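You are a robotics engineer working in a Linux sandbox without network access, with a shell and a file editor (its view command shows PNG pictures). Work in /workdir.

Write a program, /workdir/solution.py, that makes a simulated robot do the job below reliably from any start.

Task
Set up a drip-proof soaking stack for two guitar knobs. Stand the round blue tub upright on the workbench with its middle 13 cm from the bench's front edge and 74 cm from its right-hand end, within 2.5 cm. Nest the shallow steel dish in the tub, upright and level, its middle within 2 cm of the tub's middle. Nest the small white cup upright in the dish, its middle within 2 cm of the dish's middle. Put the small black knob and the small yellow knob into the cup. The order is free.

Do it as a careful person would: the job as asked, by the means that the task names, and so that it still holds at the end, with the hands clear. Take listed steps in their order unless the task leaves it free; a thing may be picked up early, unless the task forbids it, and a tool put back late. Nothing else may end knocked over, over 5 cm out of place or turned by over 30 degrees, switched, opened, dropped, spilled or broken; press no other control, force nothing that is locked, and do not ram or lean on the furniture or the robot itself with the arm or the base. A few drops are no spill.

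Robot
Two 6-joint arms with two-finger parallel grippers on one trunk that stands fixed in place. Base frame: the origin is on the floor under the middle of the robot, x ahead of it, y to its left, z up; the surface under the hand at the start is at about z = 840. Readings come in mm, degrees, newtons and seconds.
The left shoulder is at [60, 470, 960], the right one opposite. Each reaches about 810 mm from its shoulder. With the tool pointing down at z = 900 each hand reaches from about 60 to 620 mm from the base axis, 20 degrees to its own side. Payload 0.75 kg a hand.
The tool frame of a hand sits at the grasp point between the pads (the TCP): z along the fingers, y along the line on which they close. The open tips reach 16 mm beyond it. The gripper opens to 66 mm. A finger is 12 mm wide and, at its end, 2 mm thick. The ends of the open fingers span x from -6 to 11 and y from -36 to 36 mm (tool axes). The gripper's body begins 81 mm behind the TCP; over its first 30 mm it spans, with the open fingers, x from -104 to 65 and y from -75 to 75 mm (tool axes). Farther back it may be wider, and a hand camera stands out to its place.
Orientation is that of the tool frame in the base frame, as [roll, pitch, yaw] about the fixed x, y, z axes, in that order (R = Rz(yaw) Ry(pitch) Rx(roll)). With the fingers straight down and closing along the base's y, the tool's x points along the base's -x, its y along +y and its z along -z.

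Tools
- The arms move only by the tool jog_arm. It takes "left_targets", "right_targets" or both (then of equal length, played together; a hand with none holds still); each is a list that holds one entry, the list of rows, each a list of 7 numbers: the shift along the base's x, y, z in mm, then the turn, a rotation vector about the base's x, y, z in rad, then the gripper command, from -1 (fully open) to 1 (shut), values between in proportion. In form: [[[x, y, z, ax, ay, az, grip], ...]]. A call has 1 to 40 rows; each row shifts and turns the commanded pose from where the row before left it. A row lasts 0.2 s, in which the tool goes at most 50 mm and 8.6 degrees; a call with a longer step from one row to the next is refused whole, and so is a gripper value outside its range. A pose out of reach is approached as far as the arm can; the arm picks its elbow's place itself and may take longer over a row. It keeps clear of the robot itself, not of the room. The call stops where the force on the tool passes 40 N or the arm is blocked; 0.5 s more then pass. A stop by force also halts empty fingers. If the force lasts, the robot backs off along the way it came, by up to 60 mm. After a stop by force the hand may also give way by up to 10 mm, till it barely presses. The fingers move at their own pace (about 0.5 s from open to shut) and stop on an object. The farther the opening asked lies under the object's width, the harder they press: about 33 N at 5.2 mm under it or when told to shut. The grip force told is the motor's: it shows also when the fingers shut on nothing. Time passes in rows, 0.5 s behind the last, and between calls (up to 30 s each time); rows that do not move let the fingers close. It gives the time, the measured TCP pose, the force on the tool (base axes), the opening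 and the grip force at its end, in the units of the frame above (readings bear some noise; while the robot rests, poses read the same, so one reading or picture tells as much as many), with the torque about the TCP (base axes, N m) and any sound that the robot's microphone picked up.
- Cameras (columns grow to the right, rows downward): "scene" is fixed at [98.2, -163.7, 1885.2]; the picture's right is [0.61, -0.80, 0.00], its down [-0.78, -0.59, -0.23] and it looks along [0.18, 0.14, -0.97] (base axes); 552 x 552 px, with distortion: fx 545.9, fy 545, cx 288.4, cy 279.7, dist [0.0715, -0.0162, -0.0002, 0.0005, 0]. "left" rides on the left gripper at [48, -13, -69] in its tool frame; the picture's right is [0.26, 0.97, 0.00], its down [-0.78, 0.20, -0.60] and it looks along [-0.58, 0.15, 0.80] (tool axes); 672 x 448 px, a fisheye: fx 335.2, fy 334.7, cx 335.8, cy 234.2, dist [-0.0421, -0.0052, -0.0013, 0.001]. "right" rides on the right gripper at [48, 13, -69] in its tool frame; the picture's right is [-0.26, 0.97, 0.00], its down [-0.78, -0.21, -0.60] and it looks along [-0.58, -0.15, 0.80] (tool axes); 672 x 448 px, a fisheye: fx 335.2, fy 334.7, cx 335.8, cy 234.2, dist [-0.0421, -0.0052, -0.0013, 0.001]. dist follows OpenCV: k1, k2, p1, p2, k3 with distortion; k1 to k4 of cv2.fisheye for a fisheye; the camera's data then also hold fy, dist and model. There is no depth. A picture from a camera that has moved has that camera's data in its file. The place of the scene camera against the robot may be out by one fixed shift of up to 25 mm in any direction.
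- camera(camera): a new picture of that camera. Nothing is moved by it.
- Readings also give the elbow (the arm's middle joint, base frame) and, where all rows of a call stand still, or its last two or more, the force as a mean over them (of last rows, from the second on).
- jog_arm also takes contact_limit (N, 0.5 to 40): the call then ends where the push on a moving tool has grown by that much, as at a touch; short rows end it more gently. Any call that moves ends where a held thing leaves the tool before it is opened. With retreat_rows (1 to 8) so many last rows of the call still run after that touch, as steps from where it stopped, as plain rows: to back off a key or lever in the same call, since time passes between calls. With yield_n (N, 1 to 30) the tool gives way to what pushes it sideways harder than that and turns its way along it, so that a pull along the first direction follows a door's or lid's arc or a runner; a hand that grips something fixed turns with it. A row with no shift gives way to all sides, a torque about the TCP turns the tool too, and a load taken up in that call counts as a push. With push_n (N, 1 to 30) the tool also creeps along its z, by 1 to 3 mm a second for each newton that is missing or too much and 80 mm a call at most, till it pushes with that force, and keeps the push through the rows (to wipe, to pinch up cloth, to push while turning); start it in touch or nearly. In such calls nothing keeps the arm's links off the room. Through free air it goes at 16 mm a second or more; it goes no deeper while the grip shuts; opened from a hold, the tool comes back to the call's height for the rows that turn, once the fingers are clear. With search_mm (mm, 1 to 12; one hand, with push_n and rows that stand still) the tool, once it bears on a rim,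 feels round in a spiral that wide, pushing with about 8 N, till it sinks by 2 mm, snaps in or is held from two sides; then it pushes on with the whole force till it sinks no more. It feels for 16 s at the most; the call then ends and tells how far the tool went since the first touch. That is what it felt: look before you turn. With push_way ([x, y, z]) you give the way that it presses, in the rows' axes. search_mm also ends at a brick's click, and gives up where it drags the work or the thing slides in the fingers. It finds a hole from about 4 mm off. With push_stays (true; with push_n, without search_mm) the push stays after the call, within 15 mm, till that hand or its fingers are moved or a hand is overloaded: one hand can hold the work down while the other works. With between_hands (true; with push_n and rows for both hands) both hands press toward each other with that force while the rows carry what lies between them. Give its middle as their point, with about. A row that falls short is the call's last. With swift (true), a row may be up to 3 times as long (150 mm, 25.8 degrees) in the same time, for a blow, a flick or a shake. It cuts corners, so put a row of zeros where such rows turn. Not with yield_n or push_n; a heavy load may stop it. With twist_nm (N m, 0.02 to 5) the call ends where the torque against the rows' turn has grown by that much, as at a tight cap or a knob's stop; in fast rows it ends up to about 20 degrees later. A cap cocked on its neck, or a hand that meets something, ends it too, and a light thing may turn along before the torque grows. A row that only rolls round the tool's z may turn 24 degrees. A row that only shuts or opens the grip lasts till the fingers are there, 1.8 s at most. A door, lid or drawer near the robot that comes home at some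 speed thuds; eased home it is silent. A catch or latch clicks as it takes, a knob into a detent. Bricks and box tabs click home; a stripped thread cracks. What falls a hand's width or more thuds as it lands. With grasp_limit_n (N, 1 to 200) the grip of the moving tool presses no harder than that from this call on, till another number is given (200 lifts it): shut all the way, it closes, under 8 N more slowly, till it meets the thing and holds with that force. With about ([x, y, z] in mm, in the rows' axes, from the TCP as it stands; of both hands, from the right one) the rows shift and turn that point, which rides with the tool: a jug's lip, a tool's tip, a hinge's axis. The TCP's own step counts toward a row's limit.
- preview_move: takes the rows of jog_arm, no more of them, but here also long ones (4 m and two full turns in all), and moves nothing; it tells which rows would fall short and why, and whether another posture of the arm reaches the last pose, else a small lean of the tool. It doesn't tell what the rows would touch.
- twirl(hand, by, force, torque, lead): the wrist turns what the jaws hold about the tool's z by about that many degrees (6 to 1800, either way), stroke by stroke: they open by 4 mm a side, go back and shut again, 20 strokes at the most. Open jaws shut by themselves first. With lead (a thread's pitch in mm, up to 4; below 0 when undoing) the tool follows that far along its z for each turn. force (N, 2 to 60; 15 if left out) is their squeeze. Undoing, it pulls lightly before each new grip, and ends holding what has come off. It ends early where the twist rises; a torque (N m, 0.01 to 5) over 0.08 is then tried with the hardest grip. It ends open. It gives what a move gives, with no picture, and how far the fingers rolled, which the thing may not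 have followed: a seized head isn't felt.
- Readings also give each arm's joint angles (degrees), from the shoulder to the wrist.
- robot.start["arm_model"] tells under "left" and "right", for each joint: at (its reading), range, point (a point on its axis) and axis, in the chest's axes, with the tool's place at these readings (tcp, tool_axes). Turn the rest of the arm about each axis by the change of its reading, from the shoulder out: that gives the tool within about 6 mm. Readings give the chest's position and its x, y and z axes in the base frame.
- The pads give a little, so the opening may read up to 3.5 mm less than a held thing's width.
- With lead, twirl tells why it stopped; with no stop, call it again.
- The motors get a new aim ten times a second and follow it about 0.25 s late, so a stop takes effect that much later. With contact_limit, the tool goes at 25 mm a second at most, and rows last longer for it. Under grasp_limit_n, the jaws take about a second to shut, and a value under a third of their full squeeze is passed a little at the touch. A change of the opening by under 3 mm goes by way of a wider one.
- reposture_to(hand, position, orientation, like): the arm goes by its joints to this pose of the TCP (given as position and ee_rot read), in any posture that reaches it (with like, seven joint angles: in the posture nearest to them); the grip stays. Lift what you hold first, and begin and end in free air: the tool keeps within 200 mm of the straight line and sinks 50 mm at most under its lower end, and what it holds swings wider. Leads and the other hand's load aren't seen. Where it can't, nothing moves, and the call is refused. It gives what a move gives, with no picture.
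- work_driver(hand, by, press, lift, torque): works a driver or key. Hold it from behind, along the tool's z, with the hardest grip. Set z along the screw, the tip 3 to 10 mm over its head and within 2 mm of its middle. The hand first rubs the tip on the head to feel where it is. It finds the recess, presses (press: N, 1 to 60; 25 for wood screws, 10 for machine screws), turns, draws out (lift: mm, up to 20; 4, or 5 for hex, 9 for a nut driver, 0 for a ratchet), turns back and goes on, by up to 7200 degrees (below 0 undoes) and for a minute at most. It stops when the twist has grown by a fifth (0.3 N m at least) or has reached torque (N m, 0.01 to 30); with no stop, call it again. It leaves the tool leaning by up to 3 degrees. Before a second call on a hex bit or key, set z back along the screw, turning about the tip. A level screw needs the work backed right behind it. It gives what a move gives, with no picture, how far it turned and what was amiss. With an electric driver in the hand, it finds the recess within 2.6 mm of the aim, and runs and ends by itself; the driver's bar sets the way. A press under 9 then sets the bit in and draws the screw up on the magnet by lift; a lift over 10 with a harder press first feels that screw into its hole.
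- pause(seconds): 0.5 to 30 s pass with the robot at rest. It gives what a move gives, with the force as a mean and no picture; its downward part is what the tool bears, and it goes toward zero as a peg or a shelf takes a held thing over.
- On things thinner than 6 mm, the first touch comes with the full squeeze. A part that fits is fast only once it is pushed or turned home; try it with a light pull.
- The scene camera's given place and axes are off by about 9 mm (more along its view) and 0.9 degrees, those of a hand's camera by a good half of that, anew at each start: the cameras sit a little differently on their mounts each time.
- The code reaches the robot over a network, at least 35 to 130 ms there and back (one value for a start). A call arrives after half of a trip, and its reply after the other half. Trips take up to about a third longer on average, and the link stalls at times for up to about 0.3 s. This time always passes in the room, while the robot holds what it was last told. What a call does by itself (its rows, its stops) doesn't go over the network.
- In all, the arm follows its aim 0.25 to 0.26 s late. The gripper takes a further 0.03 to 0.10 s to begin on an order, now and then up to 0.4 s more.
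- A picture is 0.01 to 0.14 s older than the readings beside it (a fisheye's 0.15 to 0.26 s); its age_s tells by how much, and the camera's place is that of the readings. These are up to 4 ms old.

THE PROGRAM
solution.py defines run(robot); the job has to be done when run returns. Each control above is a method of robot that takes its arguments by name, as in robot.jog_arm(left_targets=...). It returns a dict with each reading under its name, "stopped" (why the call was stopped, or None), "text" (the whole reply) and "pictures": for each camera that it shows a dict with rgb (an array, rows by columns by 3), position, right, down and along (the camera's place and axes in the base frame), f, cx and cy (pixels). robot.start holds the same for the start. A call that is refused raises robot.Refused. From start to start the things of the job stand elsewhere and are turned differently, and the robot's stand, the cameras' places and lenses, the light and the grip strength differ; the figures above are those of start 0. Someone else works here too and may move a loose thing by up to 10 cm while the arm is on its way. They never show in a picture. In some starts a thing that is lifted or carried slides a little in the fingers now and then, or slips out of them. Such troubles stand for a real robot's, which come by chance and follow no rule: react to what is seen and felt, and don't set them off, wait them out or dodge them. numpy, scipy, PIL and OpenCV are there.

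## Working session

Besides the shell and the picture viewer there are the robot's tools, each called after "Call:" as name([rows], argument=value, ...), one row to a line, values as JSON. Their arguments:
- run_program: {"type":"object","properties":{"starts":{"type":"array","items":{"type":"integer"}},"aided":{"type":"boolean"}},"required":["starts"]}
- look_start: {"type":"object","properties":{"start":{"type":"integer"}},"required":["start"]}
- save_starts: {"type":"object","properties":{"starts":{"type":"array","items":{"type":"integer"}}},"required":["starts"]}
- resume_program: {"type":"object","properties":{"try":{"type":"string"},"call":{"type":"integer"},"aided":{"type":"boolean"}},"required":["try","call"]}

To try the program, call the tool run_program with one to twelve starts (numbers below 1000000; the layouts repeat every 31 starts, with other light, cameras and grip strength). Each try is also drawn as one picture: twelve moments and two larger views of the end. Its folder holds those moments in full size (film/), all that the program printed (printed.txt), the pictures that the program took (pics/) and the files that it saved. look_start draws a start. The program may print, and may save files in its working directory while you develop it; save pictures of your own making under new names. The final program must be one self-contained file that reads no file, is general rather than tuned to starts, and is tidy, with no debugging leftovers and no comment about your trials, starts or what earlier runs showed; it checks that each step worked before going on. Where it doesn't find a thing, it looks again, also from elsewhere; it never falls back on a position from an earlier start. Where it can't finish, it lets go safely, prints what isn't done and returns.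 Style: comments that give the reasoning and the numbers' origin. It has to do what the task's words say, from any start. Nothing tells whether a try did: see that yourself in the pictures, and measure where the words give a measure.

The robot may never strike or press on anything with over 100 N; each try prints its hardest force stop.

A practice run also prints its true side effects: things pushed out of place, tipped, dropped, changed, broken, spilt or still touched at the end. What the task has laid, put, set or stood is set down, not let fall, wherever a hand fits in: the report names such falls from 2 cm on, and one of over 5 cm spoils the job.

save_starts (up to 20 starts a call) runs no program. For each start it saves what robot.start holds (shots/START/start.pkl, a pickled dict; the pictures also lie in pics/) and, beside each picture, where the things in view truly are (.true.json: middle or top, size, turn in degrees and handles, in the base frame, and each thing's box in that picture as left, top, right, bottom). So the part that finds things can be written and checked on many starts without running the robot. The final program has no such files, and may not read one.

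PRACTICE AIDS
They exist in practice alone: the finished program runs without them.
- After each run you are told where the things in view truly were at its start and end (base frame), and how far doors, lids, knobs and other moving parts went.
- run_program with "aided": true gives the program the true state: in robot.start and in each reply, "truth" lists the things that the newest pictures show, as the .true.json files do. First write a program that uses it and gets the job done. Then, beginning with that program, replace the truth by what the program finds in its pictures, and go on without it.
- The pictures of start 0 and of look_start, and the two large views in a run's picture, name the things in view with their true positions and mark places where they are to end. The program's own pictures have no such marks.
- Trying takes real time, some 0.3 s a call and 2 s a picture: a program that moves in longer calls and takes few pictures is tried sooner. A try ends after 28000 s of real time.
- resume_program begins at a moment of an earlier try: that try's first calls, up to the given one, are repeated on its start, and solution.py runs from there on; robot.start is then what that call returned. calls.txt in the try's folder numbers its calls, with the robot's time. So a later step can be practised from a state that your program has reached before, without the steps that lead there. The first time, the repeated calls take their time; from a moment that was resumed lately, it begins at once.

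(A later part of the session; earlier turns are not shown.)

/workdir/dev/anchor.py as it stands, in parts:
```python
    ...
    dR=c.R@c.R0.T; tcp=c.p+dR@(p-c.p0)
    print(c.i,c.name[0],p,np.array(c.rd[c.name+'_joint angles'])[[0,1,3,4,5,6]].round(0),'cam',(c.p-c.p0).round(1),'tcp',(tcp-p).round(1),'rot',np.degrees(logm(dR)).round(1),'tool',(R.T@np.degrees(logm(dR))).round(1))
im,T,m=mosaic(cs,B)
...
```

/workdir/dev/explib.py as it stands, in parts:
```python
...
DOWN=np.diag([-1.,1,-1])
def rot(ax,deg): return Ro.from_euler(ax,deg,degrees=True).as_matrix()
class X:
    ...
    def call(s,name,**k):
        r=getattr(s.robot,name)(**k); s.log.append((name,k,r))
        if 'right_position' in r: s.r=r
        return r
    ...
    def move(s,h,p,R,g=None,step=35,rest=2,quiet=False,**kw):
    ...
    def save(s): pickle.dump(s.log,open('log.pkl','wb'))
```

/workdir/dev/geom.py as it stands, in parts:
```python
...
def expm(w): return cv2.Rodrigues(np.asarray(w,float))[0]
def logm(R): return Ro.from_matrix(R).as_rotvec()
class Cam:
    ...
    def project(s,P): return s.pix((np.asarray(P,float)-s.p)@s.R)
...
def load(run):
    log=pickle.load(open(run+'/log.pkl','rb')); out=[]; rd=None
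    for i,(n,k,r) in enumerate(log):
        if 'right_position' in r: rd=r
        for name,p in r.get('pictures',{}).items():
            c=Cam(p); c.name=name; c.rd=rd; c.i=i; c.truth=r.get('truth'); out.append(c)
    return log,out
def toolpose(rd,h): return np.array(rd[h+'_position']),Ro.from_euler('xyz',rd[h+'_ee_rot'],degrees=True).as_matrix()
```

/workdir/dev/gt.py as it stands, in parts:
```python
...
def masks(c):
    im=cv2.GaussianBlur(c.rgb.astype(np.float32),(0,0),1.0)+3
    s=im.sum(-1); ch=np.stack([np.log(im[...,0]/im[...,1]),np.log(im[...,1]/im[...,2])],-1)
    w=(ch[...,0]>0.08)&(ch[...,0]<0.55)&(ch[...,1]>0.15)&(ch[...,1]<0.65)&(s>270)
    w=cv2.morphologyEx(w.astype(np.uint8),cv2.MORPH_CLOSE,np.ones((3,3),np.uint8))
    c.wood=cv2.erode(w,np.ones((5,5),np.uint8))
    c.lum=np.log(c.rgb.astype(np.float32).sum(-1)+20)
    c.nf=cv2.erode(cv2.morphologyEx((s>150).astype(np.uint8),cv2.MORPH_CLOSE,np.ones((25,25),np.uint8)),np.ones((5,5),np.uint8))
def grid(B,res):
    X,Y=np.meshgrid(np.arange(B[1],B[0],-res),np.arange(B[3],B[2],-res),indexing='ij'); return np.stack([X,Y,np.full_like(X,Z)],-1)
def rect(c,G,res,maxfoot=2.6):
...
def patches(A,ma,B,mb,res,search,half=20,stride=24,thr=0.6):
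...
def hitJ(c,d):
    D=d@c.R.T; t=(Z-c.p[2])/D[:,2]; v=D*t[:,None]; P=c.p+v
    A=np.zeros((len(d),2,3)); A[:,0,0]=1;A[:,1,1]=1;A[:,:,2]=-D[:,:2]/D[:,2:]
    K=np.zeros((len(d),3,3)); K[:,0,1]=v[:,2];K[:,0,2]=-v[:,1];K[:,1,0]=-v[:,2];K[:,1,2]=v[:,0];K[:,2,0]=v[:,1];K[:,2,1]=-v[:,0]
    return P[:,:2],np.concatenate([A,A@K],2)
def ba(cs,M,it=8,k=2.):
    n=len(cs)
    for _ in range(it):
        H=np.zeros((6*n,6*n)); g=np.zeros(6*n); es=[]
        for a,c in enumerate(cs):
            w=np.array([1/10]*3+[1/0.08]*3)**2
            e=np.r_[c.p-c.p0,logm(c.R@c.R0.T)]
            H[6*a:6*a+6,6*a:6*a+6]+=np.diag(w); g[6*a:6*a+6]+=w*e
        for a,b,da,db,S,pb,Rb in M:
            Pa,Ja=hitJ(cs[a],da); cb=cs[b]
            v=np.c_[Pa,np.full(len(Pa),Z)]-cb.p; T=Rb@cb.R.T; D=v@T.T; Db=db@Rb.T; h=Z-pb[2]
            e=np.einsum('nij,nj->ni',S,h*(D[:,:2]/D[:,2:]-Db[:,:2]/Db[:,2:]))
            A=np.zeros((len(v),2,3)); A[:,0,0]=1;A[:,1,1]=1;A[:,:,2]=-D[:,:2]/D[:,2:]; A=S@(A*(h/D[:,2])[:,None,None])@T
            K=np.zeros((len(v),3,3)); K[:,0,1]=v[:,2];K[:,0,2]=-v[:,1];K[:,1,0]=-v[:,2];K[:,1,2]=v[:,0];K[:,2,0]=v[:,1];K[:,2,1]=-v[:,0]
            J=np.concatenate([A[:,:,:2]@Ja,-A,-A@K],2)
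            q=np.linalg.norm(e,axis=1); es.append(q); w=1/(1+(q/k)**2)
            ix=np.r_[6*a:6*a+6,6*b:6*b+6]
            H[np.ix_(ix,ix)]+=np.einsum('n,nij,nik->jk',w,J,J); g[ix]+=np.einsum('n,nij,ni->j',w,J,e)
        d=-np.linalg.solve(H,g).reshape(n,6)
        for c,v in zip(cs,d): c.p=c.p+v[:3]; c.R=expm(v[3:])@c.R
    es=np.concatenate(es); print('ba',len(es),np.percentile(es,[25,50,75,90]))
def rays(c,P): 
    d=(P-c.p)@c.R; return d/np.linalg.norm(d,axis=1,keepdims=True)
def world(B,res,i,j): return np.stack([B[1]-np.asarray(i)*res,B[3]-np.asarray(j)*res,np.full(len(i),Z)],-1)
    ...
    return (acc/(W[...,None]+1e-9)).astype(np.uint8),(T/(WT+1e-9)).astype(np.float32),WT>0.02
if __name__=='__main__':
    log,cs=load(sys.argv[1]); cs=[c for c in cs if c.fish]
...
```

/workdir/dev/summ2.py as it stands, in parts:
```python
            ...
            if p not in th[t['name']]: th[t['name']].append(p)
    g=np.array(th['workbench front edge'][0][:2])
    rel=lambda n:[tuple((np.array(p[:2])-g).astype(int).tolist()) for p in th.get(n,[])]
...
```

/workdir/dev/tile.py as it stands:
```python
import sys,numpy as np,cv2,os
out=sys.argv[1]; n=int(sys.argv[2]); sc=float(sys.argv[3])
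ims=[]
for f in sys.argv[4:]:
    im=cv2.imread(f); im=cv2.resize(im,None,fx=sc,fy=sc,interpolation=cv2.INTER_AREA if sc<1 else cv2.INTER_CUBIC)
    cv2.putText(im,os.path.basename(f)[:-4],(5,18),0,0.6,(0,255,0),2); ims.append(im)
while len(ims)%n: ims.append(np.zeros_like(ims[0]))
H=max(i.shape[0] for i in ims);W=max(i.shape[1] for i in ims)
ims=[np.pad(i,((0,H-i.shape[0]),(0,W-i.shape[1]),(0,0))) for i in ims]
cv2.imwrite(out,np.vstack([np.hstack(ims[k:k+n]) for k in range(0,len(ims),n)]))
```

```bash
cd /workdir/dev; cat > reg.py <<'E'
# register hand pictures of a run to the offline master map (analysis only)
from gt import *
import json,os
im,T,m,B0=pickle.load(open('/workdir/dev/master.pkl','rb'))
for (x,y,r) in((395,-342,22),(360,-423,22),(296,-217,60),(400,-209,70),(367,184,125)):
    cv2.circle(m.view(np.uint8),(int(B0[3]-y),int(B0[1]-x)),r,0,-1)
m[B0[1]-250:]=False
sift=cv2.SIFT_create(6000,contrastThreshold=0.012)
def solve(c,d,P,S,k,p0,R0,sp=15,sr=0.08,it=10):
    for _ in range(it):
        Q,J=hitJ(c,d); sc=(p0[2]-Z)/(c.p[2]-Z); e=np.einsum('nij,nj->ni',S,Q-P)*sc; J=S@J*sc; J[:,:,2]-=e/(c.p[2]-Z)
        q=np.linalg.norm(e,axis=1); w=1/(1+(q/k)**2); W=np.array([1/sp]*3+[1/sr]*3)**2
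        H=np.einsum('n,nij,nik->jk',w,J,J)+np.diag(W); g=np.einsum('n,nij,ni->j',w,J,e)+W*np.r_[c.p-p0,logm(c.R@R0.T)]
        v=-np.linalg.solve(H,g); c.p=c.p+v[:3]; c.R=expm(v[3:])@c.R
    return (q<1).sum(),len(q),np.sqrt(np.diag(np.linalg.inv(H)))
def register(cs,goal,verbose=True):
    off=np.array(goal[:2])-[375,-20]; B=(B0[0]+off[0],B0[1]+off[0],B0[2]+off[1],B0[3]+off[1]); G=grid(B,1.)
    kp,de=sift.detectAndCompute(cv2.cvtColor(im,cv2.COLOR_RGB2GRAY),None); pt=np.array([k.pt for k in kp]); PM=world(B,1,pt[:,1],pt[:,0]); an=np.array([k.angle for k in kp])
    last={}
    for c in cs:
        masks(c); c.p0=c.p.copy(); c.R0=c.R.copy(); p,R=toolpose(c.rd,c.name)
        q6=c.rd[c.name+'_joint angles'][6]*(1 if c.name=='right' else 1)
        Rw=R@expm([0,0,-np.radians(q6)*SG])
        i0=max(0,int(B[1]-c.p[0]-450)); i1=int(B[1]-c.p[0]+400); j0=max(0,int(B[3]-c.p[1]-480)); j1=int(B[3]-c.p[1]+480)
        g=G[i0:i1,j0:j1]; Bs=(0,B[1]-i0,0,B[3]-j0)
        if c.name in last:
            dp,w=last[c.name]; c.p=c.p+R@dp; c.R=expm(Rw@w)@c.R; ss=(9,4,3)
        else:
            for lim in (70,20):
                uv=c.project(g).astype(np.float32); d=g-c.p; r=np.linalg.norm(d,axis=-1)
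                mk=((cv2.remap(c.nf,uv[...,0],uv[...,1],cv2.INTER_NEAREST)>0)&(r*r/335/(c.p[2]-Z)<3.5)&(d@c.R[:,2]>0.3*r)).astype(np.uint8)
                k2,d2=sift.detectAndCompute(cv2.cvtColor(cv2.remap(c.rgb,uv[...,0],uv[...,1],cv2.INTER_LINEAR),cv2.COLOR_RGB2GRAY),mk); pt=np.array([k.pt for k in k2]); P2=world(Bs,1,pt[:,1],pt[:,0])
                D=np.sqrt(np.maximum((d2**2).sum(1)[:,None]+(de**2).sum(1)[None]-2*d2@de.T,0))
                D[np.linalg.norm(P2[:,None,:2]-PM[None,:,:2],axis=2)>lim]=1e4
                D[np.abs((np.array([k.angle for k in k2])[:,None]-an[None]+180)%360-180)>25]=1e4
                o=np.argsort(D,1)[:,:2]; d=np.take_along_axis(D,o,1); ok=(d[:,0]<0.75*d[:,1])&(d[:,0]<260)
                a=(rays(c,P2[ok]),PM[o[ok,0],:2],np.tile(np.eye(2)*0.3,(ok.sum(),1,1)))
                solve(c,*a,5,c.p0,c.R0,4); solve(c,*a,0.7,c.p0,c.R0,4)
            ss=(7,4,3)
        p1,R1=c.p.copy(),c.R.copy(); res=(0,0,np.ones(6)*99)
        for s in ss:
            A,ma,_=rect(c,g,1.)
            o=patches(A,ma,T[i0:i1,j0:j1],m[i0:i1,j0:j1],1.,s,half=18,stride=14,thr=0.55)
            if len(o)<6: break
            i,j,k,l,S=map(np.array,zip(*o)); a=(rays(c,world(Bs,1,i,j)),world(Bs,1,k,l)[:,:2],S)
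            if s>4: solve(c,*a,3,p1,R1,5,0.02)
            res=solve(c,*a,1,p1,R1,5,0.02)
        c.ok=res[0]>20 and res[0]>0.7*res[1]; c.sd=res[2]
        if c.ok: last[c.name]=(R.T@(c.p-c.p0),Rw.T@logm(c.R@c.R0.T))
        dR=c.R@c.R0.T; c.tcp=c.p+dR@(p-c.p0)
        if verbose: print(c.i,c.name[0],p,res[0],res[1],'cam',(c.p-c.p0).round(1),'tcp',(c.tcp-p).round(1),'rot',np.degrees(logm(dR)).round(1),'wrist',(Rw.T@np.degrees(logm(dR))).round(1))
SG=1
def goal_of(run):
    n=int(run.rstrip('/').split('start')[-1])%31
    return [t for t in json.load(open(f'/workdir/shots/{n}/pics/000_scene.true.json'))['things'] if t['name']=='workbench front edge'][0]['top']
if __name__=='__main__':
    for run in sys.argv[1:]:
        log,cs=load(run); cs=[c for c in cs if c.fish]
        register(cs,goal_of(run),verbose='V' in os.environ)
        print(run,sum(c.ok for c in cs),len(cs))
        pickle.dump([(c.i,c.name,c.p,c.R) for c in cs if c.ok],open(run+'/gt.pkl','wb'))
E
export OMP_NUM_THREADS=1 OPENBLAS_NUM_THREADS=1; (python3 reg.py ../runs/004_start9 > r9.txt &) ; time V=1 python3 reg.py ../runs/004_start2; sleep 5; cat r9.txt
```

```text
0 r [ 306.5 -177.6 1122.9] 366 386 cam [ 5.6 -1.3  0.5] tcp [ 3.1  0.2 -1.4] rot [ 1.4  2.  -0.3] wrist [-2.5  0.2  0.3]
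0 l [ 283.1   66.3 1109. ] 314 333 cam [-1.5 -6.1  0.2] tcp [ 2.  -5.6  2.8] rot [ 1.1 -2.8 -1. ] wrist [ 1.9 -2.3  0.9]
5 r [ 332.2 -400.1 1099. ] 407 425 cam [ 4.5  0.5 -1. ] tcp [ 3.3  2.6 -2.1] rot [ 2.1  0.9 -0.6] wrist [-2.2  0.3  0.5]
7 r [ 328.2 -549.6 1102.6] 357 366 cam [ 4.8  1.  -1.7] tcp [ 5.   2.7 -1.8] rot [ 1.8 -0.2 -0.5] wrist [-1.8  0.3  0.5]
9 r [ 328.4 -699.5 1082. ] 213 220 cam [ 4.7 -3.7 -1.3] tcp [ 5.2 -2.  -1.8] rot [ 1.6 -0.7 -0.5] wrist [-1.6  0.5  0.5]
11 r [ 398.3 -602.5 1007.2] 320 343 cam [ 5.  -0.4 -2.4] tcp [ 5.2  0.7 -2.4] rot [ 1.8 -0.3 -1.2] wrist [-1.8  0.3  1.2]
13 r [ 301.2 -452.6 1001.3] 181 186 cam [ 5.1  2.2 -1.1] tcp [ 4.3  3.5 -1.8] rot [ 2.   0.4 -1.3] wrist [-2.   0.3  1.3]
15 r [ 416.4 -404.  1002.3] 361 364 cam [ 4.9  0.1 -1.4] tcp [ 3.8  1.6 -2.3] rot [ 2.   0.7 -1.2] wrist [-2.1  0.3  1.2]
17 r [ 419.4 -402.9  937.6] 211 216 cam [ 5.7  0.3 -1.7] tcp [ 4.6  1.3 -2.6] rot [ 2.   0.7 -1.6] wrist [-2.   0.3  1.6]
19 r [ 377.5 -383.8  896.6] 166 192 cam [ 5.9  0.8 -2. ] tcp [ 4.5  1.5 -3.1] rot [ 1.8  0.8 -1.9] wrist [-2.   0.3  1.9]
21 r [ 375.  -382.3  896.5] 98 106 cam [ 3.6  5.2 -3.1] tcp [ 3.6  5.9 -2.9] rot [ 1.7  0.7 -2. ] wrist [-1.9  0.2  1.9]
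23 r [ 377.1 -382.5  895.9] 80 83 cam [ 4.8 -3.8 -1.3] tcp [ 2.3 -2.4 -3. ] rot [ 1.9  1.  -1.9] wrist [-2.1  0.4  1.9]
25 r [ 375.7 -381.7  895.8] 118 122 cam [ 6.1  0.7 -2. ] tcp [ 4.6  1.4 -3.1] rot [ 1.8  0.9 -1.9] wrist [-2.   0.4  1.9]
27 r [ 297.8 -333.1  975.6] 314 324 cam [ 4.3  5.4 -1.1] tcp [ 3.   6.5 -1.8] rot [ 1.8  1.3 -1.5] wrist [-2.3  0.3  1.4]
29 r [ 297.4 -234.5  982.7] 242 247 cam [ 4.4  4.4 -0.1] tcp [ 2.6  5.1 -1.2] rot [ 1.5  1.8 -1.4] wrist [-2.3  0.2  1.5]
31 r [ 297.1 -233.8  983.2] 97 110 cam [-0.9  7.7 -1.6] tcp [-1.8  9.  -0.9] rot [ 1.5  1.6 -1.3] wrist [-2.2  0.1  1.3]
33 r [ 396.  -232.4  982.3] 139 150 cam [-0.   6.8 -2.6] tcp [-0.7  8.5 -1.6] rot [ 1.7  1.4 -1.2] wrist [-2.2  0.1  1.2]
35 r [ 398.5 -231.8  980.3] 244 268 cam [ 4.8  3.4 -0.8] tcp [ 3.2  4.5 -1.7] rot [ 1.7  1.6 -1.3] wrist [-2.3  0.3  1.3]
37 r [ 398.8 -231.4  984.2] 177 195 cam [ 5.4  4.1 -0. ] tcp [4.7 5.8 0.4] rot [ 2.   1.2 -1. ] wrist [-2.3  0.   1. ]
39 r [ 397.6 -233.1  982.1] 244 252 cam [ 4.9  2.2 -2.1] tcp [ 2.8  2.3 -4. ] rot [ 1.5  1.8 -1.6] wrist [-2.5  0.5  1.2]
41 r [ 396.8 -232.3  981.9] 311 323 cam [ 4.3  1.5 -2.8] tcp [ 2.1  3.6 -3.4] rot [ 1.8  1.6 -1. ] wrist [-2.6  0.3  0.2]
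43 r [ 398.8 -232.   971.8] 178 200 cam [5.8 3.8 1.4] tcp [5.1 3.6 0.4] rot [ 1.7  1.5 -1.6] wrist [-1.7  0.3  2.2]
45 r [ 398.2 -133.5  980.9] 154 163 cam [ 4.3  3.9 -1.1] tcp [ 2.7  5.  -1.7] rot [ 1.6  1.8 -1. ] wrist [-2.4  0.1  1. ]
47 r [374.6 -24.3 979.4] 121 128 cam [ 4.   4.3 -0.5] tcp [ 1.9  5.3 -1.1] rot [ 1.1  2.  -0.6] wrist [-2.3  0.2  0.6]
49 r [375.4 -23.9 901.1] 119 130 cam [ 4.4  4.6 -0.2] tcp [ 2.5  5.6 -0.7] rot [ 1.4  2.1 -1. ] wrist [-2.5  0.1  1. ]
51 r [373.5 -24.4 896.8] 125 144 cam [ 7.1 -0.6  1.1] tcp [ 4.1  0.2 -1. ] rot [ 1.4  2.2 -1.1] wrist [-2.6  0.2  1.1]
53 r [372.3 -22.8 899.5] 64 70 cam [ 0.2  6.1 -1.3] tcp [-1.2  7.4 -0.6] rot [ 1.2  2.  -1.2] wrist [-2.4  0.1  1.2]
55 r [ 372.6  -21.3 1017.5] 162 179 cam [4.2 4.5 1. ] tcp [2.2 6.2 1.1] rot [ 1.5  1.7 -0. ] wrist [-2.2 -0.2  0. ]
57 r [ 301.8 -100.3 1045.4] 197 212 cam [ 2.8  4.4 -0.5] tcp [ 0.7  5.7 -0.7] rot [ 1.3  2.  -0.7] wrist [-2.4  0.   0.6]
59 r [ 332.  -400.4 1056.9] 458 477 cam [ 4.8  1.9 -1. ] tcp [ 3.6  3.7 -1.8] rot [ 2.1  0.9 -0.9] wrist [-2.2  0.4  0.9]
61 l [ 332.3  401.4 1103.3] 4 8 cam [-6.5 -6.1  8.9] tcp [-2.5 -7.  11.5] rot [-0.5 -3.2 -0.4] wrist [ 1.2 -3.   0.4]
63 l [ 327.5  304.7 1105.3] 9 25 cam [ 0.7 -9.9 -8.3] tcp [  1.6 -13.1  -6.9] rot [-2.  -1.  -0.9] wrist [ 1.3 -1.8  1. ]
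65 l [ 329.2  302.7 1009.9] 4 8 cam [-8.8 -2.4  2. ] tcp [-7.4 -6.6  4. ] rot [-2.9 -1.4 -0.9] wrist [ 1.9 -2.6  0.9]
67 l [ 397.9  205.  1002.7] 12 20 cam [-2.7 -3.5 -8.8] tcp [-0.7 -8.7 -6.2] rot [-3.3 -2.  -1.5] wrist [ 2.2 -3.1  1.6]
69 l [300.6 201.7 998.2] 220 225 cam [-0.1 -4.1  0.3] tcp [ 3.8 -4.2  3. ] rot [ 1.9 -2.7 -2.7] wrist [ 0.7 -3.2  2.7]
71 l [297.7 203.2 999. ] 0 0 cam [-3.9 -1.4  0.4] tcp [-6.9 -6.5  2.5] rot [-3.3  0.9 -2.5] wrist [ 0.7 -3.2  2.7]
73 l [ 374.6  105.7 1001.7] 7 10 cam [ 0.5 -4.2 -5.7] tcp [ 1.7 -8.2 -3.3] rot [-1.9 -2.  -2.3] wrist [-0.3 -2.7  2.4]
75 l [ 375.2   14.  1000.8] 12 21 cam [ -7.9 -10.3  -4.2] tcp [ -5.3 -12.3  -1.8] rot [-0.2 -3.3 -2.5] wrist [-2.2 -2.4  2.5]
77 l [374.9  -5.9 939.3] 103 108 cam [-4.3 -6.6 -1.2] tcp [-0.3 -6.1  1.8] rot [ 1.4 -3.1 -1.5] wrist [ 1.8 -2.9  1.5]
79 l [374.3  -6.  966.9] 122 135 cam [-4.2 -6.6 -3.6] tcp [-0.9 -5.8 -1. ] rot [ 1.3 -2.7 -0.9] wrist [ 0.8 -2.9  0.9]
81 l [ 330.   411.3 1018.8] 85 94 cam [ 2.4 -0.6  1.6] tcp [5.6 1.6 4.4] rot [ 3.  -1.1 -2.6] wrist [ 1.4 -2.8  2.6]
../runs/004_start2 34 41
real	1m2.087s
user	0m56.115s
sys	0m1.443s
```

```bash
cd /workdir/dev; sed -i "s/(1 if c.name=='right' else 1)/(1 if c.name=='right' else -1)/" reg.py; export OMP_NUM_THREADS=1 OPENBLAS_NUM_THREADS=1; (python3 reg.py ../runs/004_start9 > r9.txt &) ; python3 reg.py ../runs/004_start2; sleep 5; cat r9.txt
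cat > kin.py <<'E'
from geom import *
import sys
IDX=[0,1,3,4,5,6]
def fk(model,q,chest):
    R=np.eye(3); t=np.zeros(3); ax=[]; pt=[]
    for i in IDX:
        a=R@np.array(model['axis'][i]); a/=np.linalg.norm(a); p=R@np.array(model['point'][i])+t
        ax.append(a); pt.append(p+chest); E=expm(a*np.radians(q[i]-model['at'][i]))
        R=E@R; t=E@(t-p)+p
    return np.array(ax),np.array(pt),R@np.array(model['tcp'])+t+chest,R@np.array(model['tool_axes']).T
def data(run,h):
    log,cs=load(run); gt={(i,n):(p,R) for i,n,p,R in pickle.load(open(run+'/gt.pkl','rb'))}; out=[]
    for c in cs:
        if c.name==h and (c.i,h) in gt:
            p,R=gt[c.i,h]; ax,pt,tcp,Rt=fk(log[0][2]['arm_model'][h],c.rd[h+'_joint angles'],np.array([0,0,960.]))
            tp,tR=toolpose(c.rd,h)
            out.append(dict(c=c,ax=ax,pt=pt,tcp=tp,R=tR,dp=p-c.p,w=logm(R@c.R.T),fk=tcp-tp,q=np.array(c.rd[h+'_joint angles'])[IDX]))
    return out
if __name__=='__main__':
  for run in sys.argv[1:]:
    for h in('right','left'):
        D=data(run,h)
        D=[d for d in D if np.linalg.norm(d['dp'])<10.5]
        A=np.vstack([np.c_[d['ax'].T,d['R']] for d in D]); b=np.degrees(np.concatenate([d['w'] for d in D]))
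        lam=np.diag([.02]*6+[.2]*3)
        x=np.linalg.lstsq(np.vstack([A,lam]),np.r_[b,np.zeros(9)],rcond=None)[0]; e=(A@x-b).reshape(-1,3)
        print(run,h,len(D),'fk',np.abs([d['fk'] for d in D]).max(0)); print('  rot: dq',x[:6],'mount',x[6:],'rms',e.std(0),'max',np.abs(e).max(0))
        # position: joints (independent), camera mount, constant
        for name,f in(('joint same+mount+const',0),('joint indep+mount',1),('joint indep+mount+const',2),('about tcp+mount+const',3)):
            rows=[];b=[]
            for d in D:
                Jc=np.radians(np.cross(d['ax'],d['c'].p-d['pt']).T); Jt=np.radians(np.cross(d['ax'],d['tcp']-d['pt']).T)
                lever=np.cross(np.radians(d['ax'].T@x[:6]),d['c'].p-d['tcp'])
                if f==0: rows.append(np.c_[d['R'],np.eye(3)]); b.append(d['dp']-Jc@x[:6])
                if f==1: rows.append(np.c_[d['R'],Jt]); b.append(d['dp']-lever)
                if f==2: rows.append(np.c_[d['R'],Jt,np.eye(3)]); b.append(d['dp']-lever)
                if f==3: rows.append(np.c_[d['R'],np.eye(3)]); b.append(d['dp']-lever)
            A=np.vstack(rows); b=np.concatenate(b); y=np.linalg.lstsq(np.vstack([A,np.eye(A.shape[1])*.1]),np.r_[b,np.zeros(A.shape[1])],rcond=None)[0]; e=(A@y-b).reshape(-1,3)
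            print('  ',name,y,'rms',e.std(0))
E
python3 kin.py ../runs/004_start{0,2,9}
```

```text
../runs/004_start2 41 41
../runs/004_start0 right 28 fk [0.52 0.45 0.61]
  rot: dq [ 0.33  0.09  0.09 -2.51  1.12 -1.17] mount [ 0.33 -0.69 -0.04] rms [0.15 0.12 0.07] max [0.35 0.36 0.16]
   joint same+mount+const [-1.58  3.22  1.77 -0.    5.33  0.34] rms [0.83 0.8  1.2 ]
   joint indep+mount [ 0.53  2.79  1.88  0.21  0.49 -0.53 -0.82  0.72  5.68] rms [1.59 0.63 0.82]
   joint indep+mount+const [-0.09  2.25  2.1   0.18  0.8  -0.77 -1.87  1.43  1.38 -1.26  4.55  1.09] rms [0.32 0.45 0.51]
   about tcp+mount+const [ 0.79 -0.14  3.06 -0.42  1.96  0.58] rms [1.28 0.79 1.38]
../runs/004_start0 left 12 fk [0.45 0.42 0.58]
  rot: dq [-4.17  1.55  1.55  2.83 -2.33 -5.25] mount [-0.23 -0.2   0.05] rms [0.07 0.13 0.06] max [0.18 0.27 0.13]
   joint same+mount+const [  0.37 -13.19 -11.24 -14.29  -3.6    4.7 ] rms [7.94 2.87 2.73]
   joint indep+mount [-0.75 -6.12  3.23 -0.54  0.43 -0.62  0.91  1.34  1.8 ] rms [1.53 0.87 0.84]
   joint indep+mount+const [-0.55 -6.37  2.03 -0.6   0.1  -0.42  2.71  0.78  0.87  3.11  5.54 -2.49] rms [0.36 0.53 0.5 ]
   about tcp+mount+const [ 0.78 -7.6   4.8   1.03  2.97  1.73] rms [0.87 2.07 0.54]
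../runs/004_start2 right 29 fk [0.56 0.44 0.63]
  rot: dq [-0.76 -0.26 -0.26  2.33  0.54  0.01] mount [0.08 0.25 0.02] rms [0.18 0.12 0.07] max [0.51 0.6  0.16]
   joint same+mount+const [-7.36 -1.25  2.53 -1.38  0.23 -2.19] rms [0.41 0.52 0.59]
   joint indep+mount [-6.42 -0.97  3.07 -0.49 -0.31  0.12  1.93  0.08  1.43] rms [0.36 0.56 0.65]
   joint indep+mount+const [-6.71 -0.87  3.24 -0.74 -0.26 -0.05  2.16 -0.04  1.78 -1.77  0.05 -0.3 ] rms [0.32 0.28 0.62]
   about tcp+mount+const [-6.02  0.45  3.5  -1.18  1.26  1.99] rms [0.83 1.07 0.95]
../runs/004_start2 left 12 fk [0.35 0.61 0.44]
  rot: dq [ 1.96  0.55  0.55 -3.24 -1.51 -0.12] mount [-0.01  0.01 -0.01] rms [0.12 0.12 0.07] max [0.38 0.28 0.14]
   joint same+mount+const [ 0.18 -2.14 -3.68  1.93  3.1   5.53] rms [2.06 1.63 0.78]
   joint indep+mount [-0.19 -3.68 -4.24  1.03  0.57 -0.45 -2.69 -0.03 -1.34] rms [0.42 0.7  0.73]
   joint indep+mount+const [-0.15 -3.6  -2.09  0.83  0.61 -0.63 -2.75 -0.26 -0.79 -2.23 -0.32  1.48] rms [0.41 0.56 0.73]
   about tcp+mount+const [-1.63 -3.53 -9.08  0.93  0.46 -6.79] rms [1.62 2.05 1.4 ]
../runs/004_start9 right 4 fk [0.53 0.21 0.63]
  rot: dq [-0.15  0.58  0.58 -0.12 -2.95  4.73] mount [-0.06 -0.17  0.04] rms [0.05 0.02 0.06] max [0.09 0.03 0.08]
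   joint same+mount+const [ 6.06 -1.01 -6.06 -7.91  0.45  9.72] rms [0.22 0.13 1.11]
   joint indep+mount [ 3.82  1.14 -1.01  0.07 -0.48 -0.64  0.2   0.33  0.14] rms [0.29 0.47 0.69]
   joint indep+mount+const [ 4.47  0.99 -1.7  -0.17 -0.26 -0.41  0.05 -1.1   0.12 -4.51 -0.4   2.51] rms [0.08 0.07 0.2 ]
   about tcp+mount+const [ 3.49 -1.09 -4.56 -2.04  2.25  3.34] rms [0.35 0.54 0.69]
../runs/004_start9 left 12 fk [0.33 0.28 0.59]
  rot: dq [-0.7   0.59  0.59 -0.86 -1.23 -0.58] mount [-0.4  -0.2   0.01] rms [0.04 0.05 0.03] max [0.1  0.1  0.07]
   joint same+mount+const [ 0.28 -3.38 -4.45 -5.58 -1.15 -4.58] rms [2.83 1.02 0.85]
   joint indep+mount [-0.01 -1.04  7.39  0.64  0.2  -0.28 -1.64  0.31  0.17] rms [0.41 0.31 0.21]
   joint indep+mount+const [-0.01 -1.07  3.81  0.62  0.12 -0.18 -1.17  0.12 -0.31  0.68  1.4  -3.58] rms [0.16 0.28 0.15]
   about tcp+mount+const [-0.67 -1.31  0.38  0.03  1.55 -6.95] rms [1.05 0.7  0.28]
```

```bash
cd /workdir; cat > dev/exp3.py <<'E'
def run(robot):
    x=X(robot)
    def shot(h,p,yaw,lean,g=-1,roll=0,cam=None):
        x.move(h,p,rot('z',yaw)@rot('y',-lean)@rot('x',roll)@DOWN,g=g,rest=3,quiet=True)
        x.call('camera',camera=cam or h)
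    shot('right',[345,-342,950],0,0)
    shot('right',[375,-342,880],0,0)
    shot('right',[350,-342,875],0,25)
    shot('right',[320,-342,875],0,35)
    shot('right',[310,-423,875],0,25)
    shot('right',[340,-423,880],0,0)
    shot('right',[300,-340,930],90,20)
    shot('right',[296,-310,900],90,30)
    shot('right',[296,-280,930],90,0)
    shot('right',[296,-230,950],90,0)
    shot('right',[296,-180,950],90,0)
    shot('right',[400,-180,930],90,0)
    shot('right',[400,-260,930],90,0)
    shot('right',[400,-310,890],90,25)
    shot('right',[400,-310,950],90,0)
    shot('left',[367,300,1000],-90,0)
    shot('left',[367,200,1000],-90,0)
    shot('left',[367,140,1020],-90,0)
    shot('left',[367,300,1000],-90,0)
    shot('left',[367,400,960],-90,20)
    shot('left',[367,400,900],-90,20)
    shot('left',[367,400,1020],-90,20)
    shot('left',[300,60,990],-90,35)
    for yaw,g in((90,-1),(90,0.4),(0,0.4),(180,0.4)):
        shot('right',[300,-90,980],yaw,0,g,cam='left')
    x.save()
E
cat dev/explib.py dev/exp3.py > solution.py
```

```text
(no output)
```

Call:
run_program(starts=[0])

```text
start 0: the program ran to its end; ended at 66 s after 54 calls; force stops 0; side effects: none; picture: runs/005_start0/film.png
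truly, at the start (base frame, mm): plastic tub middle [367.0, 184.0, 875.0], turned 10.0 degrees; workbench front edge top [375.0, -20.0, 840.0], turned -90.0 degrees; steel parts dish middle [400.0, -209.0, 852.0], turned 90.0 degrees; floor tub top [367.0, 184.0, 844.0], turned 10.0 degrees; dosing cup middle [296.0, -217.0, 868.0], turned -165.0 degrees; parts dish top [400.0, -209.0, 844.0], turned 90.0 degrees; spare knob middle [395.0, -342.0, 846.0], turned 71.0 degrees; spare knob middle [360.0, -423.0, 846.0], turned -113.0 degrees; masking tape scrap middle [570.0, 455.0, 841.0]; spare fretboard middle [570.0, -260.0, 843.0], turned -88.0 degrees; cross screwdriver middle [570.0, 300.0, 852.0], turned -86.0 degrees; masking tape scrap middle [645.0, 445.0, 841.0]; fret file middle [638.0, -430.0, 845.0], turned -86.0 degrees; ground wire middle [697.0, 314.0, 886.0], turned to 3.9 degrees (shut 0.0, open 12.0); pliers middle [572.0, -600.0, 848.0], turned -100.0 degrees; wiring jig middle [690.0, 315.0, 860.0], turned -90.0 degrees
truly, at the end (base frame, mm): plastic tub middle [367.0, 184.0, 875.0], turned 10.0 degrees; workbench front edge top [375.0, -20.0, 840.0], turned -90.0 degrees; steel parts dish middle [400.0, -209.0, 852.0], turned 90.0 degrees; floor tub top [367.0, 184.0, 844.0], turned 10.0 degrees; dosing cup middle [296.0, -217.0, 868.0], turned -165.0 degrees; parts dish top [400.0, -209.0, 844.0], turned 90.0 degrees; spare knob middle [395.0, -342.0, 846.0], turned 71.0 degrees; spare knob middle [360.0, -423.0, 846.0], turned -113.0 degrees; felt polishing pad middle [610.0, 100.0, 863.0], turned -90.0 degrees; polish tin middle [590.0, 180.0, 850.0], turned -90.0 degrees; spare fretboard middle [570.0, -260.0, 843.0], turned -88.0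 degrees; string winder middle [652.0, -79.0, 848.0], turned -65.0 degrees; used potentiometer middle [652.0, 133.0, 854.0], turned -60.0 degrees; cross screwdriver middle [570.0, 300.0, 852.0], turned -86.0 degrees; fret brush middle [665.0, 10.0, 857.0], turned -20.0 degrees; job card middle [685.0, -240.0, 840.0]
truly, parts that move: ground wire turns from 0 (shut) to 12 (open) degrees: 3.9 at the start, 3.9 to 3.9 on the way, 3.9 at the end; top tool cabinet drawer slides from 0 (shut) to 365 (open) mm: 0 at the start, 0 to 0 on the way, 0 at the end; second tool cabinet drawer slides from 0 (shut) to 365 (open) mm: 0 at the start, 0 to 0 on the way, 0 at the end
```

```bash
cd /workdir; r=(runs/005_start0/pics/0*_right.png); l=(runs/005_start0/pics/0*_left.png); python3 dev/tile.py dev/m1.png 3 0.8 ${r[2]} ${r[3]} ${r[5]} ${r[8]} ${r[10]} ${r[11]} ${r[12]} ${r[14]} ${l[6]};  python3 dev/tile.py dev/m2.png 2 1.1 ${l[9]} ${l[10]} ${l[11]} ${l[12]}; cd dev; export OMP_NUM_THREADS=1 OPENBLAS_NUM_THREADS=1; V=1 python3 reg.py ../runs/005_start0 | cut -c1-150
```

```text
0 r [ 368.3 -352.2 1135.1] 710 732 cam [-0.5  4.9 -1.7] tcp [ 0.3  2.1 -0.6] rot [-3.1 -0.5  1.1] wrist [ 3.   0.7 -1.1]
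0 l [ 397.1  470.5 1130.5] 504 521 cam [ 2.5 -2.  -2.4] tcp [ 2.  -6.6 -3.4] rot [-2.5  0.7 -1.8] wrist [2.5 0.7 1.8]
2 r [ 342.9 -344.4  955.3] 311 332 cam [-0.1  2.5 -2.1] tcp [ 1.   1.1 -1. ] rot [-3.  -0.5  2.4] wrist [ 2.9  0.8 -2.4]
4 r [ 371.8 -342.   885.1] 143 152 cam [-0.1  2.5 -2.5] tcp [ 1.   1.6 -1.5] rot [-2.8 -0.4  2.8] wrist [ 2.7  0.7 -2.8]
6 r [ 347.2 -345.4  872. ] 83 85 cam [ 1.5  2.8 -2.5] tcp [ 2.8  3.6 -0.5] rot [-3.3 -1.   2.5] wrist [ 1.9  1.  -3.7]
8 r [ 318.2 -343.5  874.4] 38 43 cam [ 3.9  3.2 -1.9] tcp [5.3 4.8 1.5] rot [-3.3 -1.9  2.3] wrist [ 1.9  1.5 -3.8]
10 r [ 306.7 -424.   875.4] 108 111 cam [ 0.5  2.4 -2.3] tcp [ 1.3  3.5 -1.3] rot [-3.1 -0.3  2.7] wrist [ 1.6  0.6 -3.7]
12 r [ 335.4 -424.1  883.1] 204 220 cam [-0.9  1.9 -1.6] tcp [-0.4  1.4 -1.2] rot [-2.5  0.1  2.9] wrist [ 2.4  0.5 -2.9]
14 r [ 294.9 -343.1  927.3] 90 100 cam [-1.4  2.2 -1.6] tcp [-4.7  1.3 -3.4] rot [-1.6 -0.2  2.9] wrist [ 1.7  0.8 -2.7]
16 r [ 293.8 -311.2  906.1] 52 58 cam [-1.7  2.8 -2.2] tcp [-5.9  2.9 -3.4] rot [-0.9 -0.3  3.3] wrist [ 1.2  1.2 -3. ]
18 r [ 293.7 -283.2  933.3] 169 179 cam [0.9 1.5 0.1] tcp [-0.5 -0.5 -1.5] rot [-2.1 -0.7  2.6] wrist [ 2.1  0.8 -2.5]
20 r [ 293.4 -233.7  951.9] 191 212 cam [ 1.   2.4 -0.4] tcp [ 0.2  0.2 -2. ] rot [-2.1 -1.   2.4] wrist [ 2.2  0.8 -2.4]
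22 r [ 293.2 -184.2  951.2] 159 170 cam [ 1.1  2.7 -0.9] tcp [ 0.7  0.6 -2.4] rot [-2.2 -1.3  2.4] wrist [ 2.4  0.9 -2.3]
24 r [ 396.1 -182.5  930.9] 177 198 cam [-0.2  2.4 -0.8] tcp [-1.   0.2 -2.4] rot [-2.2 -0.9  2.3] wrist [ 2.2  0.8 -2.3]
26 r [ 396.6 -261.1  920.7] 156 167 cam [ 0.3  2.2 -0.6] tcp [-1.2  0.2 -2.2] rot [-2.  -0.5  2.6] wrist [ 2.1  0.7 -2.5]
28 r [ 395.6 -310.8  885.3] 35 35 cam [-1.7  3.2 -2.2] tcp [-5.7  2.8 -3.7] rot [-1.1 -0.1  3.2] wrist [ 1.4  1.1 -2.9]
30 r [ 395.9 -312.9  942.7] 184 199 cam [-0.1  2.3  0. ] tcp [-1.9  0.1 -1.7] rot [-2.1 -0.2  2.5] wrist [ 2.1  0.7 -2.4]
32 l [ 364.4  301.6 1005.5] 139 163 cam [-4.3  2.8 -4.6] tcp [-7.  -0.4 -2.7] rot [-2.5  1.7 -0.7] wrist [3.1 0.3 0.7]
34 l [ 363.4  203.  1000. ] 200 224 cam [-4.6  2.9 -4.2] tcp [-7.6  0.4 -2.9] rot [-2.   2.  -0.7] wrist [2.8 0.3 0.7]
36 l [ 363.1  141.8 1019. ] 244 275 cam [-4.6  3.5 -3.9] tcp [-8.   1.2 -2.7] rot [-1.8  2.1 -1. ] wrist [2.8 0.2 1. ]
38 l [365.  298.5 995.2] 131 151 cam [-4.5  2.7 -4.3] tcp [-7.1 -0.4 -2.3] rot [-2.6  1.8 -0.6] wrist [3.1 0.3 0.7]
40 l [364.7 399.6 959.8] 161 173 cam [-2.5 -0.5 -3.6] tcp [-2.5 -3.2  0.5] rot [-3.3 -0.3 -0.2] wrist [3.3 0.3 0.3]
42 l [364.1 399.8 906.3] 122 141 cam [-2.3 -0.5 -3.4] tcp [-1.8 -2.9  0.4] rot [-3.  -0.3  0.2] wrist [ 3.   0.4 -0.1]
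44 l [ 363.2  399.6 1013. ] 173 203 cam [-2.4 -0.3 -3.8] tcp [-3.  -3.2  0.5] rot [-3.4 -0.2 -0.7] wrist [3.4 0.3 0.8]
46 l [295.7  65.  988.4] 230 244 cam [-3.6  0.6 -1.4] tcp [-4.2 -0.3  0.8] rot [-1.8  1.1 -0.1] wrist [ 2.  -0.2 -0.6]
48 l [296.   64.3 989. ] 204 216 cam [-3.4  0.2 -1.3] tcp [-4.1 -0.7  0.9] rot [-1.8  1.2 -0.1] wrist [ 2.  -0.2 -0.6]
50 l [296.1  63.9 989.3] 229 239 cam [-3.4  0.1 -1.2] tcp [-4.1 -0.8  1. ] rot [-1.7  1.2 -0.1] wrist [ 2.  -0.1 -0.6]
52 l [296.5  63.  989.5] 205 234 cam [-3.9  0.2 -0.9] tcp [-4.5 -0.7  1.3] rot [-1.7  1.2 -0. ] wrist [ 2.  -0.2 -0.6]
54 l [296.5  62.5 989.6] 214 232 cam [-3.6  0.4 -0.9] tcp [-4.3 -0.5  1.2] rot [-1.7  1.2 -0.1] wrist [ 2.  -0.1 -0.6]
../runs/005_start0 29 29
```

View /workdir/dev/m1.png

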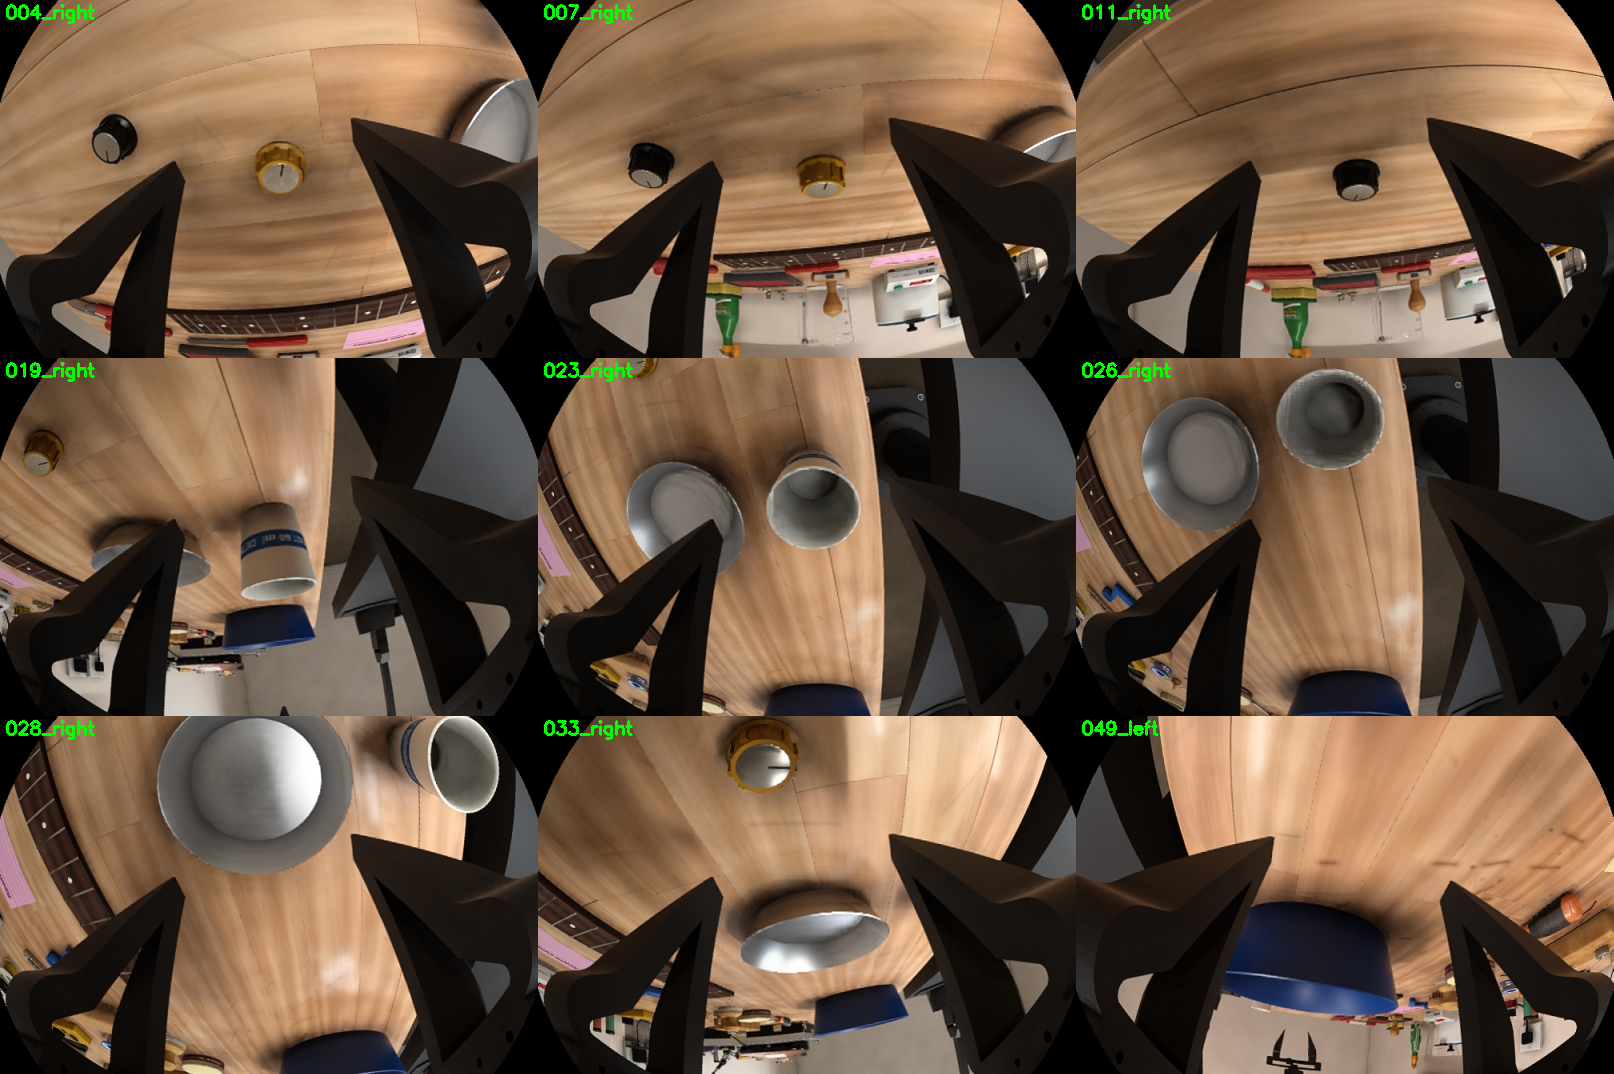

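View /workdir/dev/m2.png

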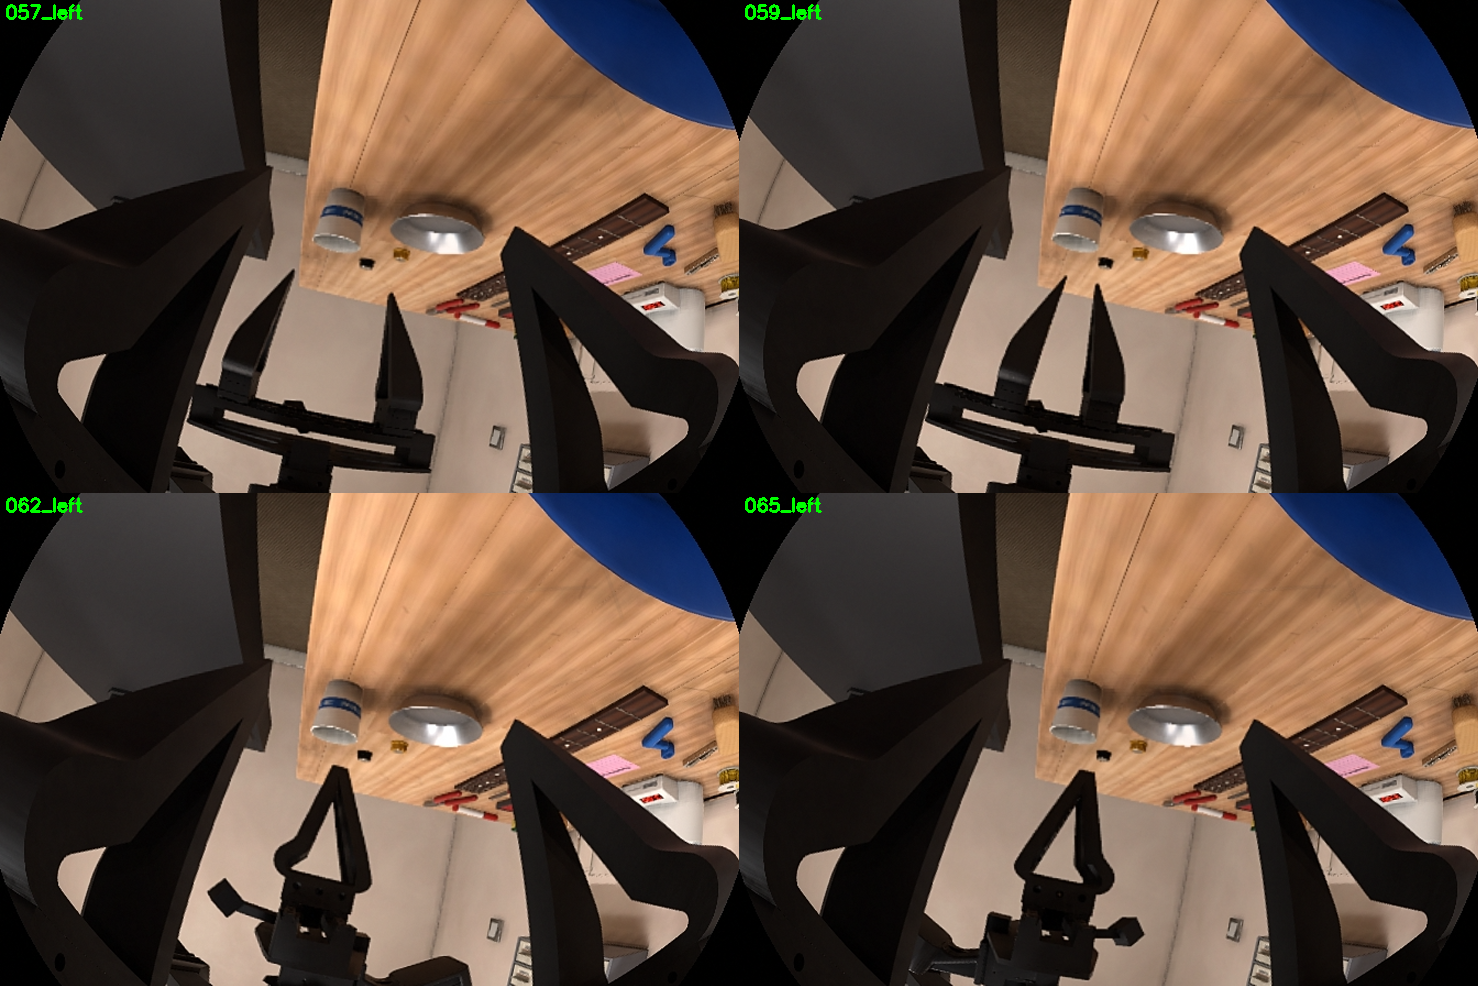

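```bash
cd /workdir/dev; cat > prof.py <<'E'
from geom import *
def loadgt(run):
    log,cs=load(run); gt={(i,n):(p,R) for i,n,p,R in pickle.load(open(run+'/gt.pkl','rb'))}; d={}
    for c in cs:
        if (c.i,c.name) in gt:
            c.p0,c.R0=c.p,c.R; c.p,c.R=gt[c.i,c.name]; d[c.i,c.name[0]]=c
    return d
def plane(c,O,u,v,U,V,res,step=10,gain=1.3):
    a,b=np.meshgrid(np.arange(U[0],U[1],res),np.arange(V[1],V[0],-res))
    uv=c.project(np.array(O)+a[...,None]*u+b[...,None]*v).astype(np.float32)
    im=cv2.remap(c.rgb,uv[...,0],uv[...,1],cv2.INTER_CUBIC)[:,:,::-1]; im=(255*np.clip(im/255.,0,1)**(1/gain)).astype(np.uint8).copy()
    for x in np.arange(np.ceil(U[0]/step)*step,U[1],step):
        cv2.putText(im,'%d'%x,(int((x-U[0])/res)-8,12),0,0.35,(0,255,255),1)
        for y in np.arange(np.ceil(V[0]/step)*step,V[1],step):
            cv2.circle(im,(int(round((x-U[0])/res)),int(round((V[1]-y)/res))),1,(0,255,0),-1)
    for y in np.arange(np.ceil(V[0]/step)*step,V[1],step): cv2.putText(im,'%d'%y,(0,int((V[1]-y)/res)+4),0,0.35,(0,255,255),1)
    return im
def save(f,ims,n):
    while len(ims)%n: ims.append(np.zeros_like(ims[0]))
    H=max(i.shape[0] for i in ims);W=max(i.shape[1] for i in ims)
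    ims=[np.pad(i,((0,H-i.shape[0]),(0,W-i.shape[1]),(0,0))) for i in ims]
    cv2.imwrite(f,np.vstack([np.hstack(ims[k:k+n]) for k in range(0,len(ims),n)]))
if __name__=='__main__':
    d=loadgt('../runs/005_start0'); ims=[]
    for i in (50,52):
        c=d[i,'l']; p,R=toolpose(c.rd,'right'); R=expm(np.radians([-2.4,-1.5,2.2]))@R; p=p+[0,1,-3]
        print(c.rd['right_finger_gap'])
        if i==50: ims.append(plane(c,p,R[:,1],-R[:,2],(-60,60),(-25,95),0.2))
        else: ims.append(plane(c,p+R[:,1]*10,R[:,0],-R[:,2],(-60,60),(-25,95),0.2))
    save('m1.png',ims,2)
    ims=[]
    X,Y,Zv=np.eye(3)
    ims.append(plane(d[22,'r'],[296,-217,895],X,Y,(-35,35),(-35,35),0.14,5))
    ims.append(plane(d[22,'r'],[296,-217,847],X,Y,(-35,35),(-35,35),0.14,5))
    ims.append(plane(d[16,'r'],[296,-217,840],X,Zv,(-35,35),(-8,62),0.14,5))
    ims.append(plane(d[24,'r'],[400,-209,863],X,Y,(-60,60),(-60,60),0.24,10))
    ims.append(plane(d[24,'r'],[400,-209,844],X,Y,(-60,60),(-60,60),0.24,10))
    ims.append(plane(d[6,'r'],[395,-342,840],Y,Zv,(-20,20),(-15,25),0.08,5))
    save('m2.png',ims,3)
E
python3 prof.py
```

```text
20.1
20.1
```

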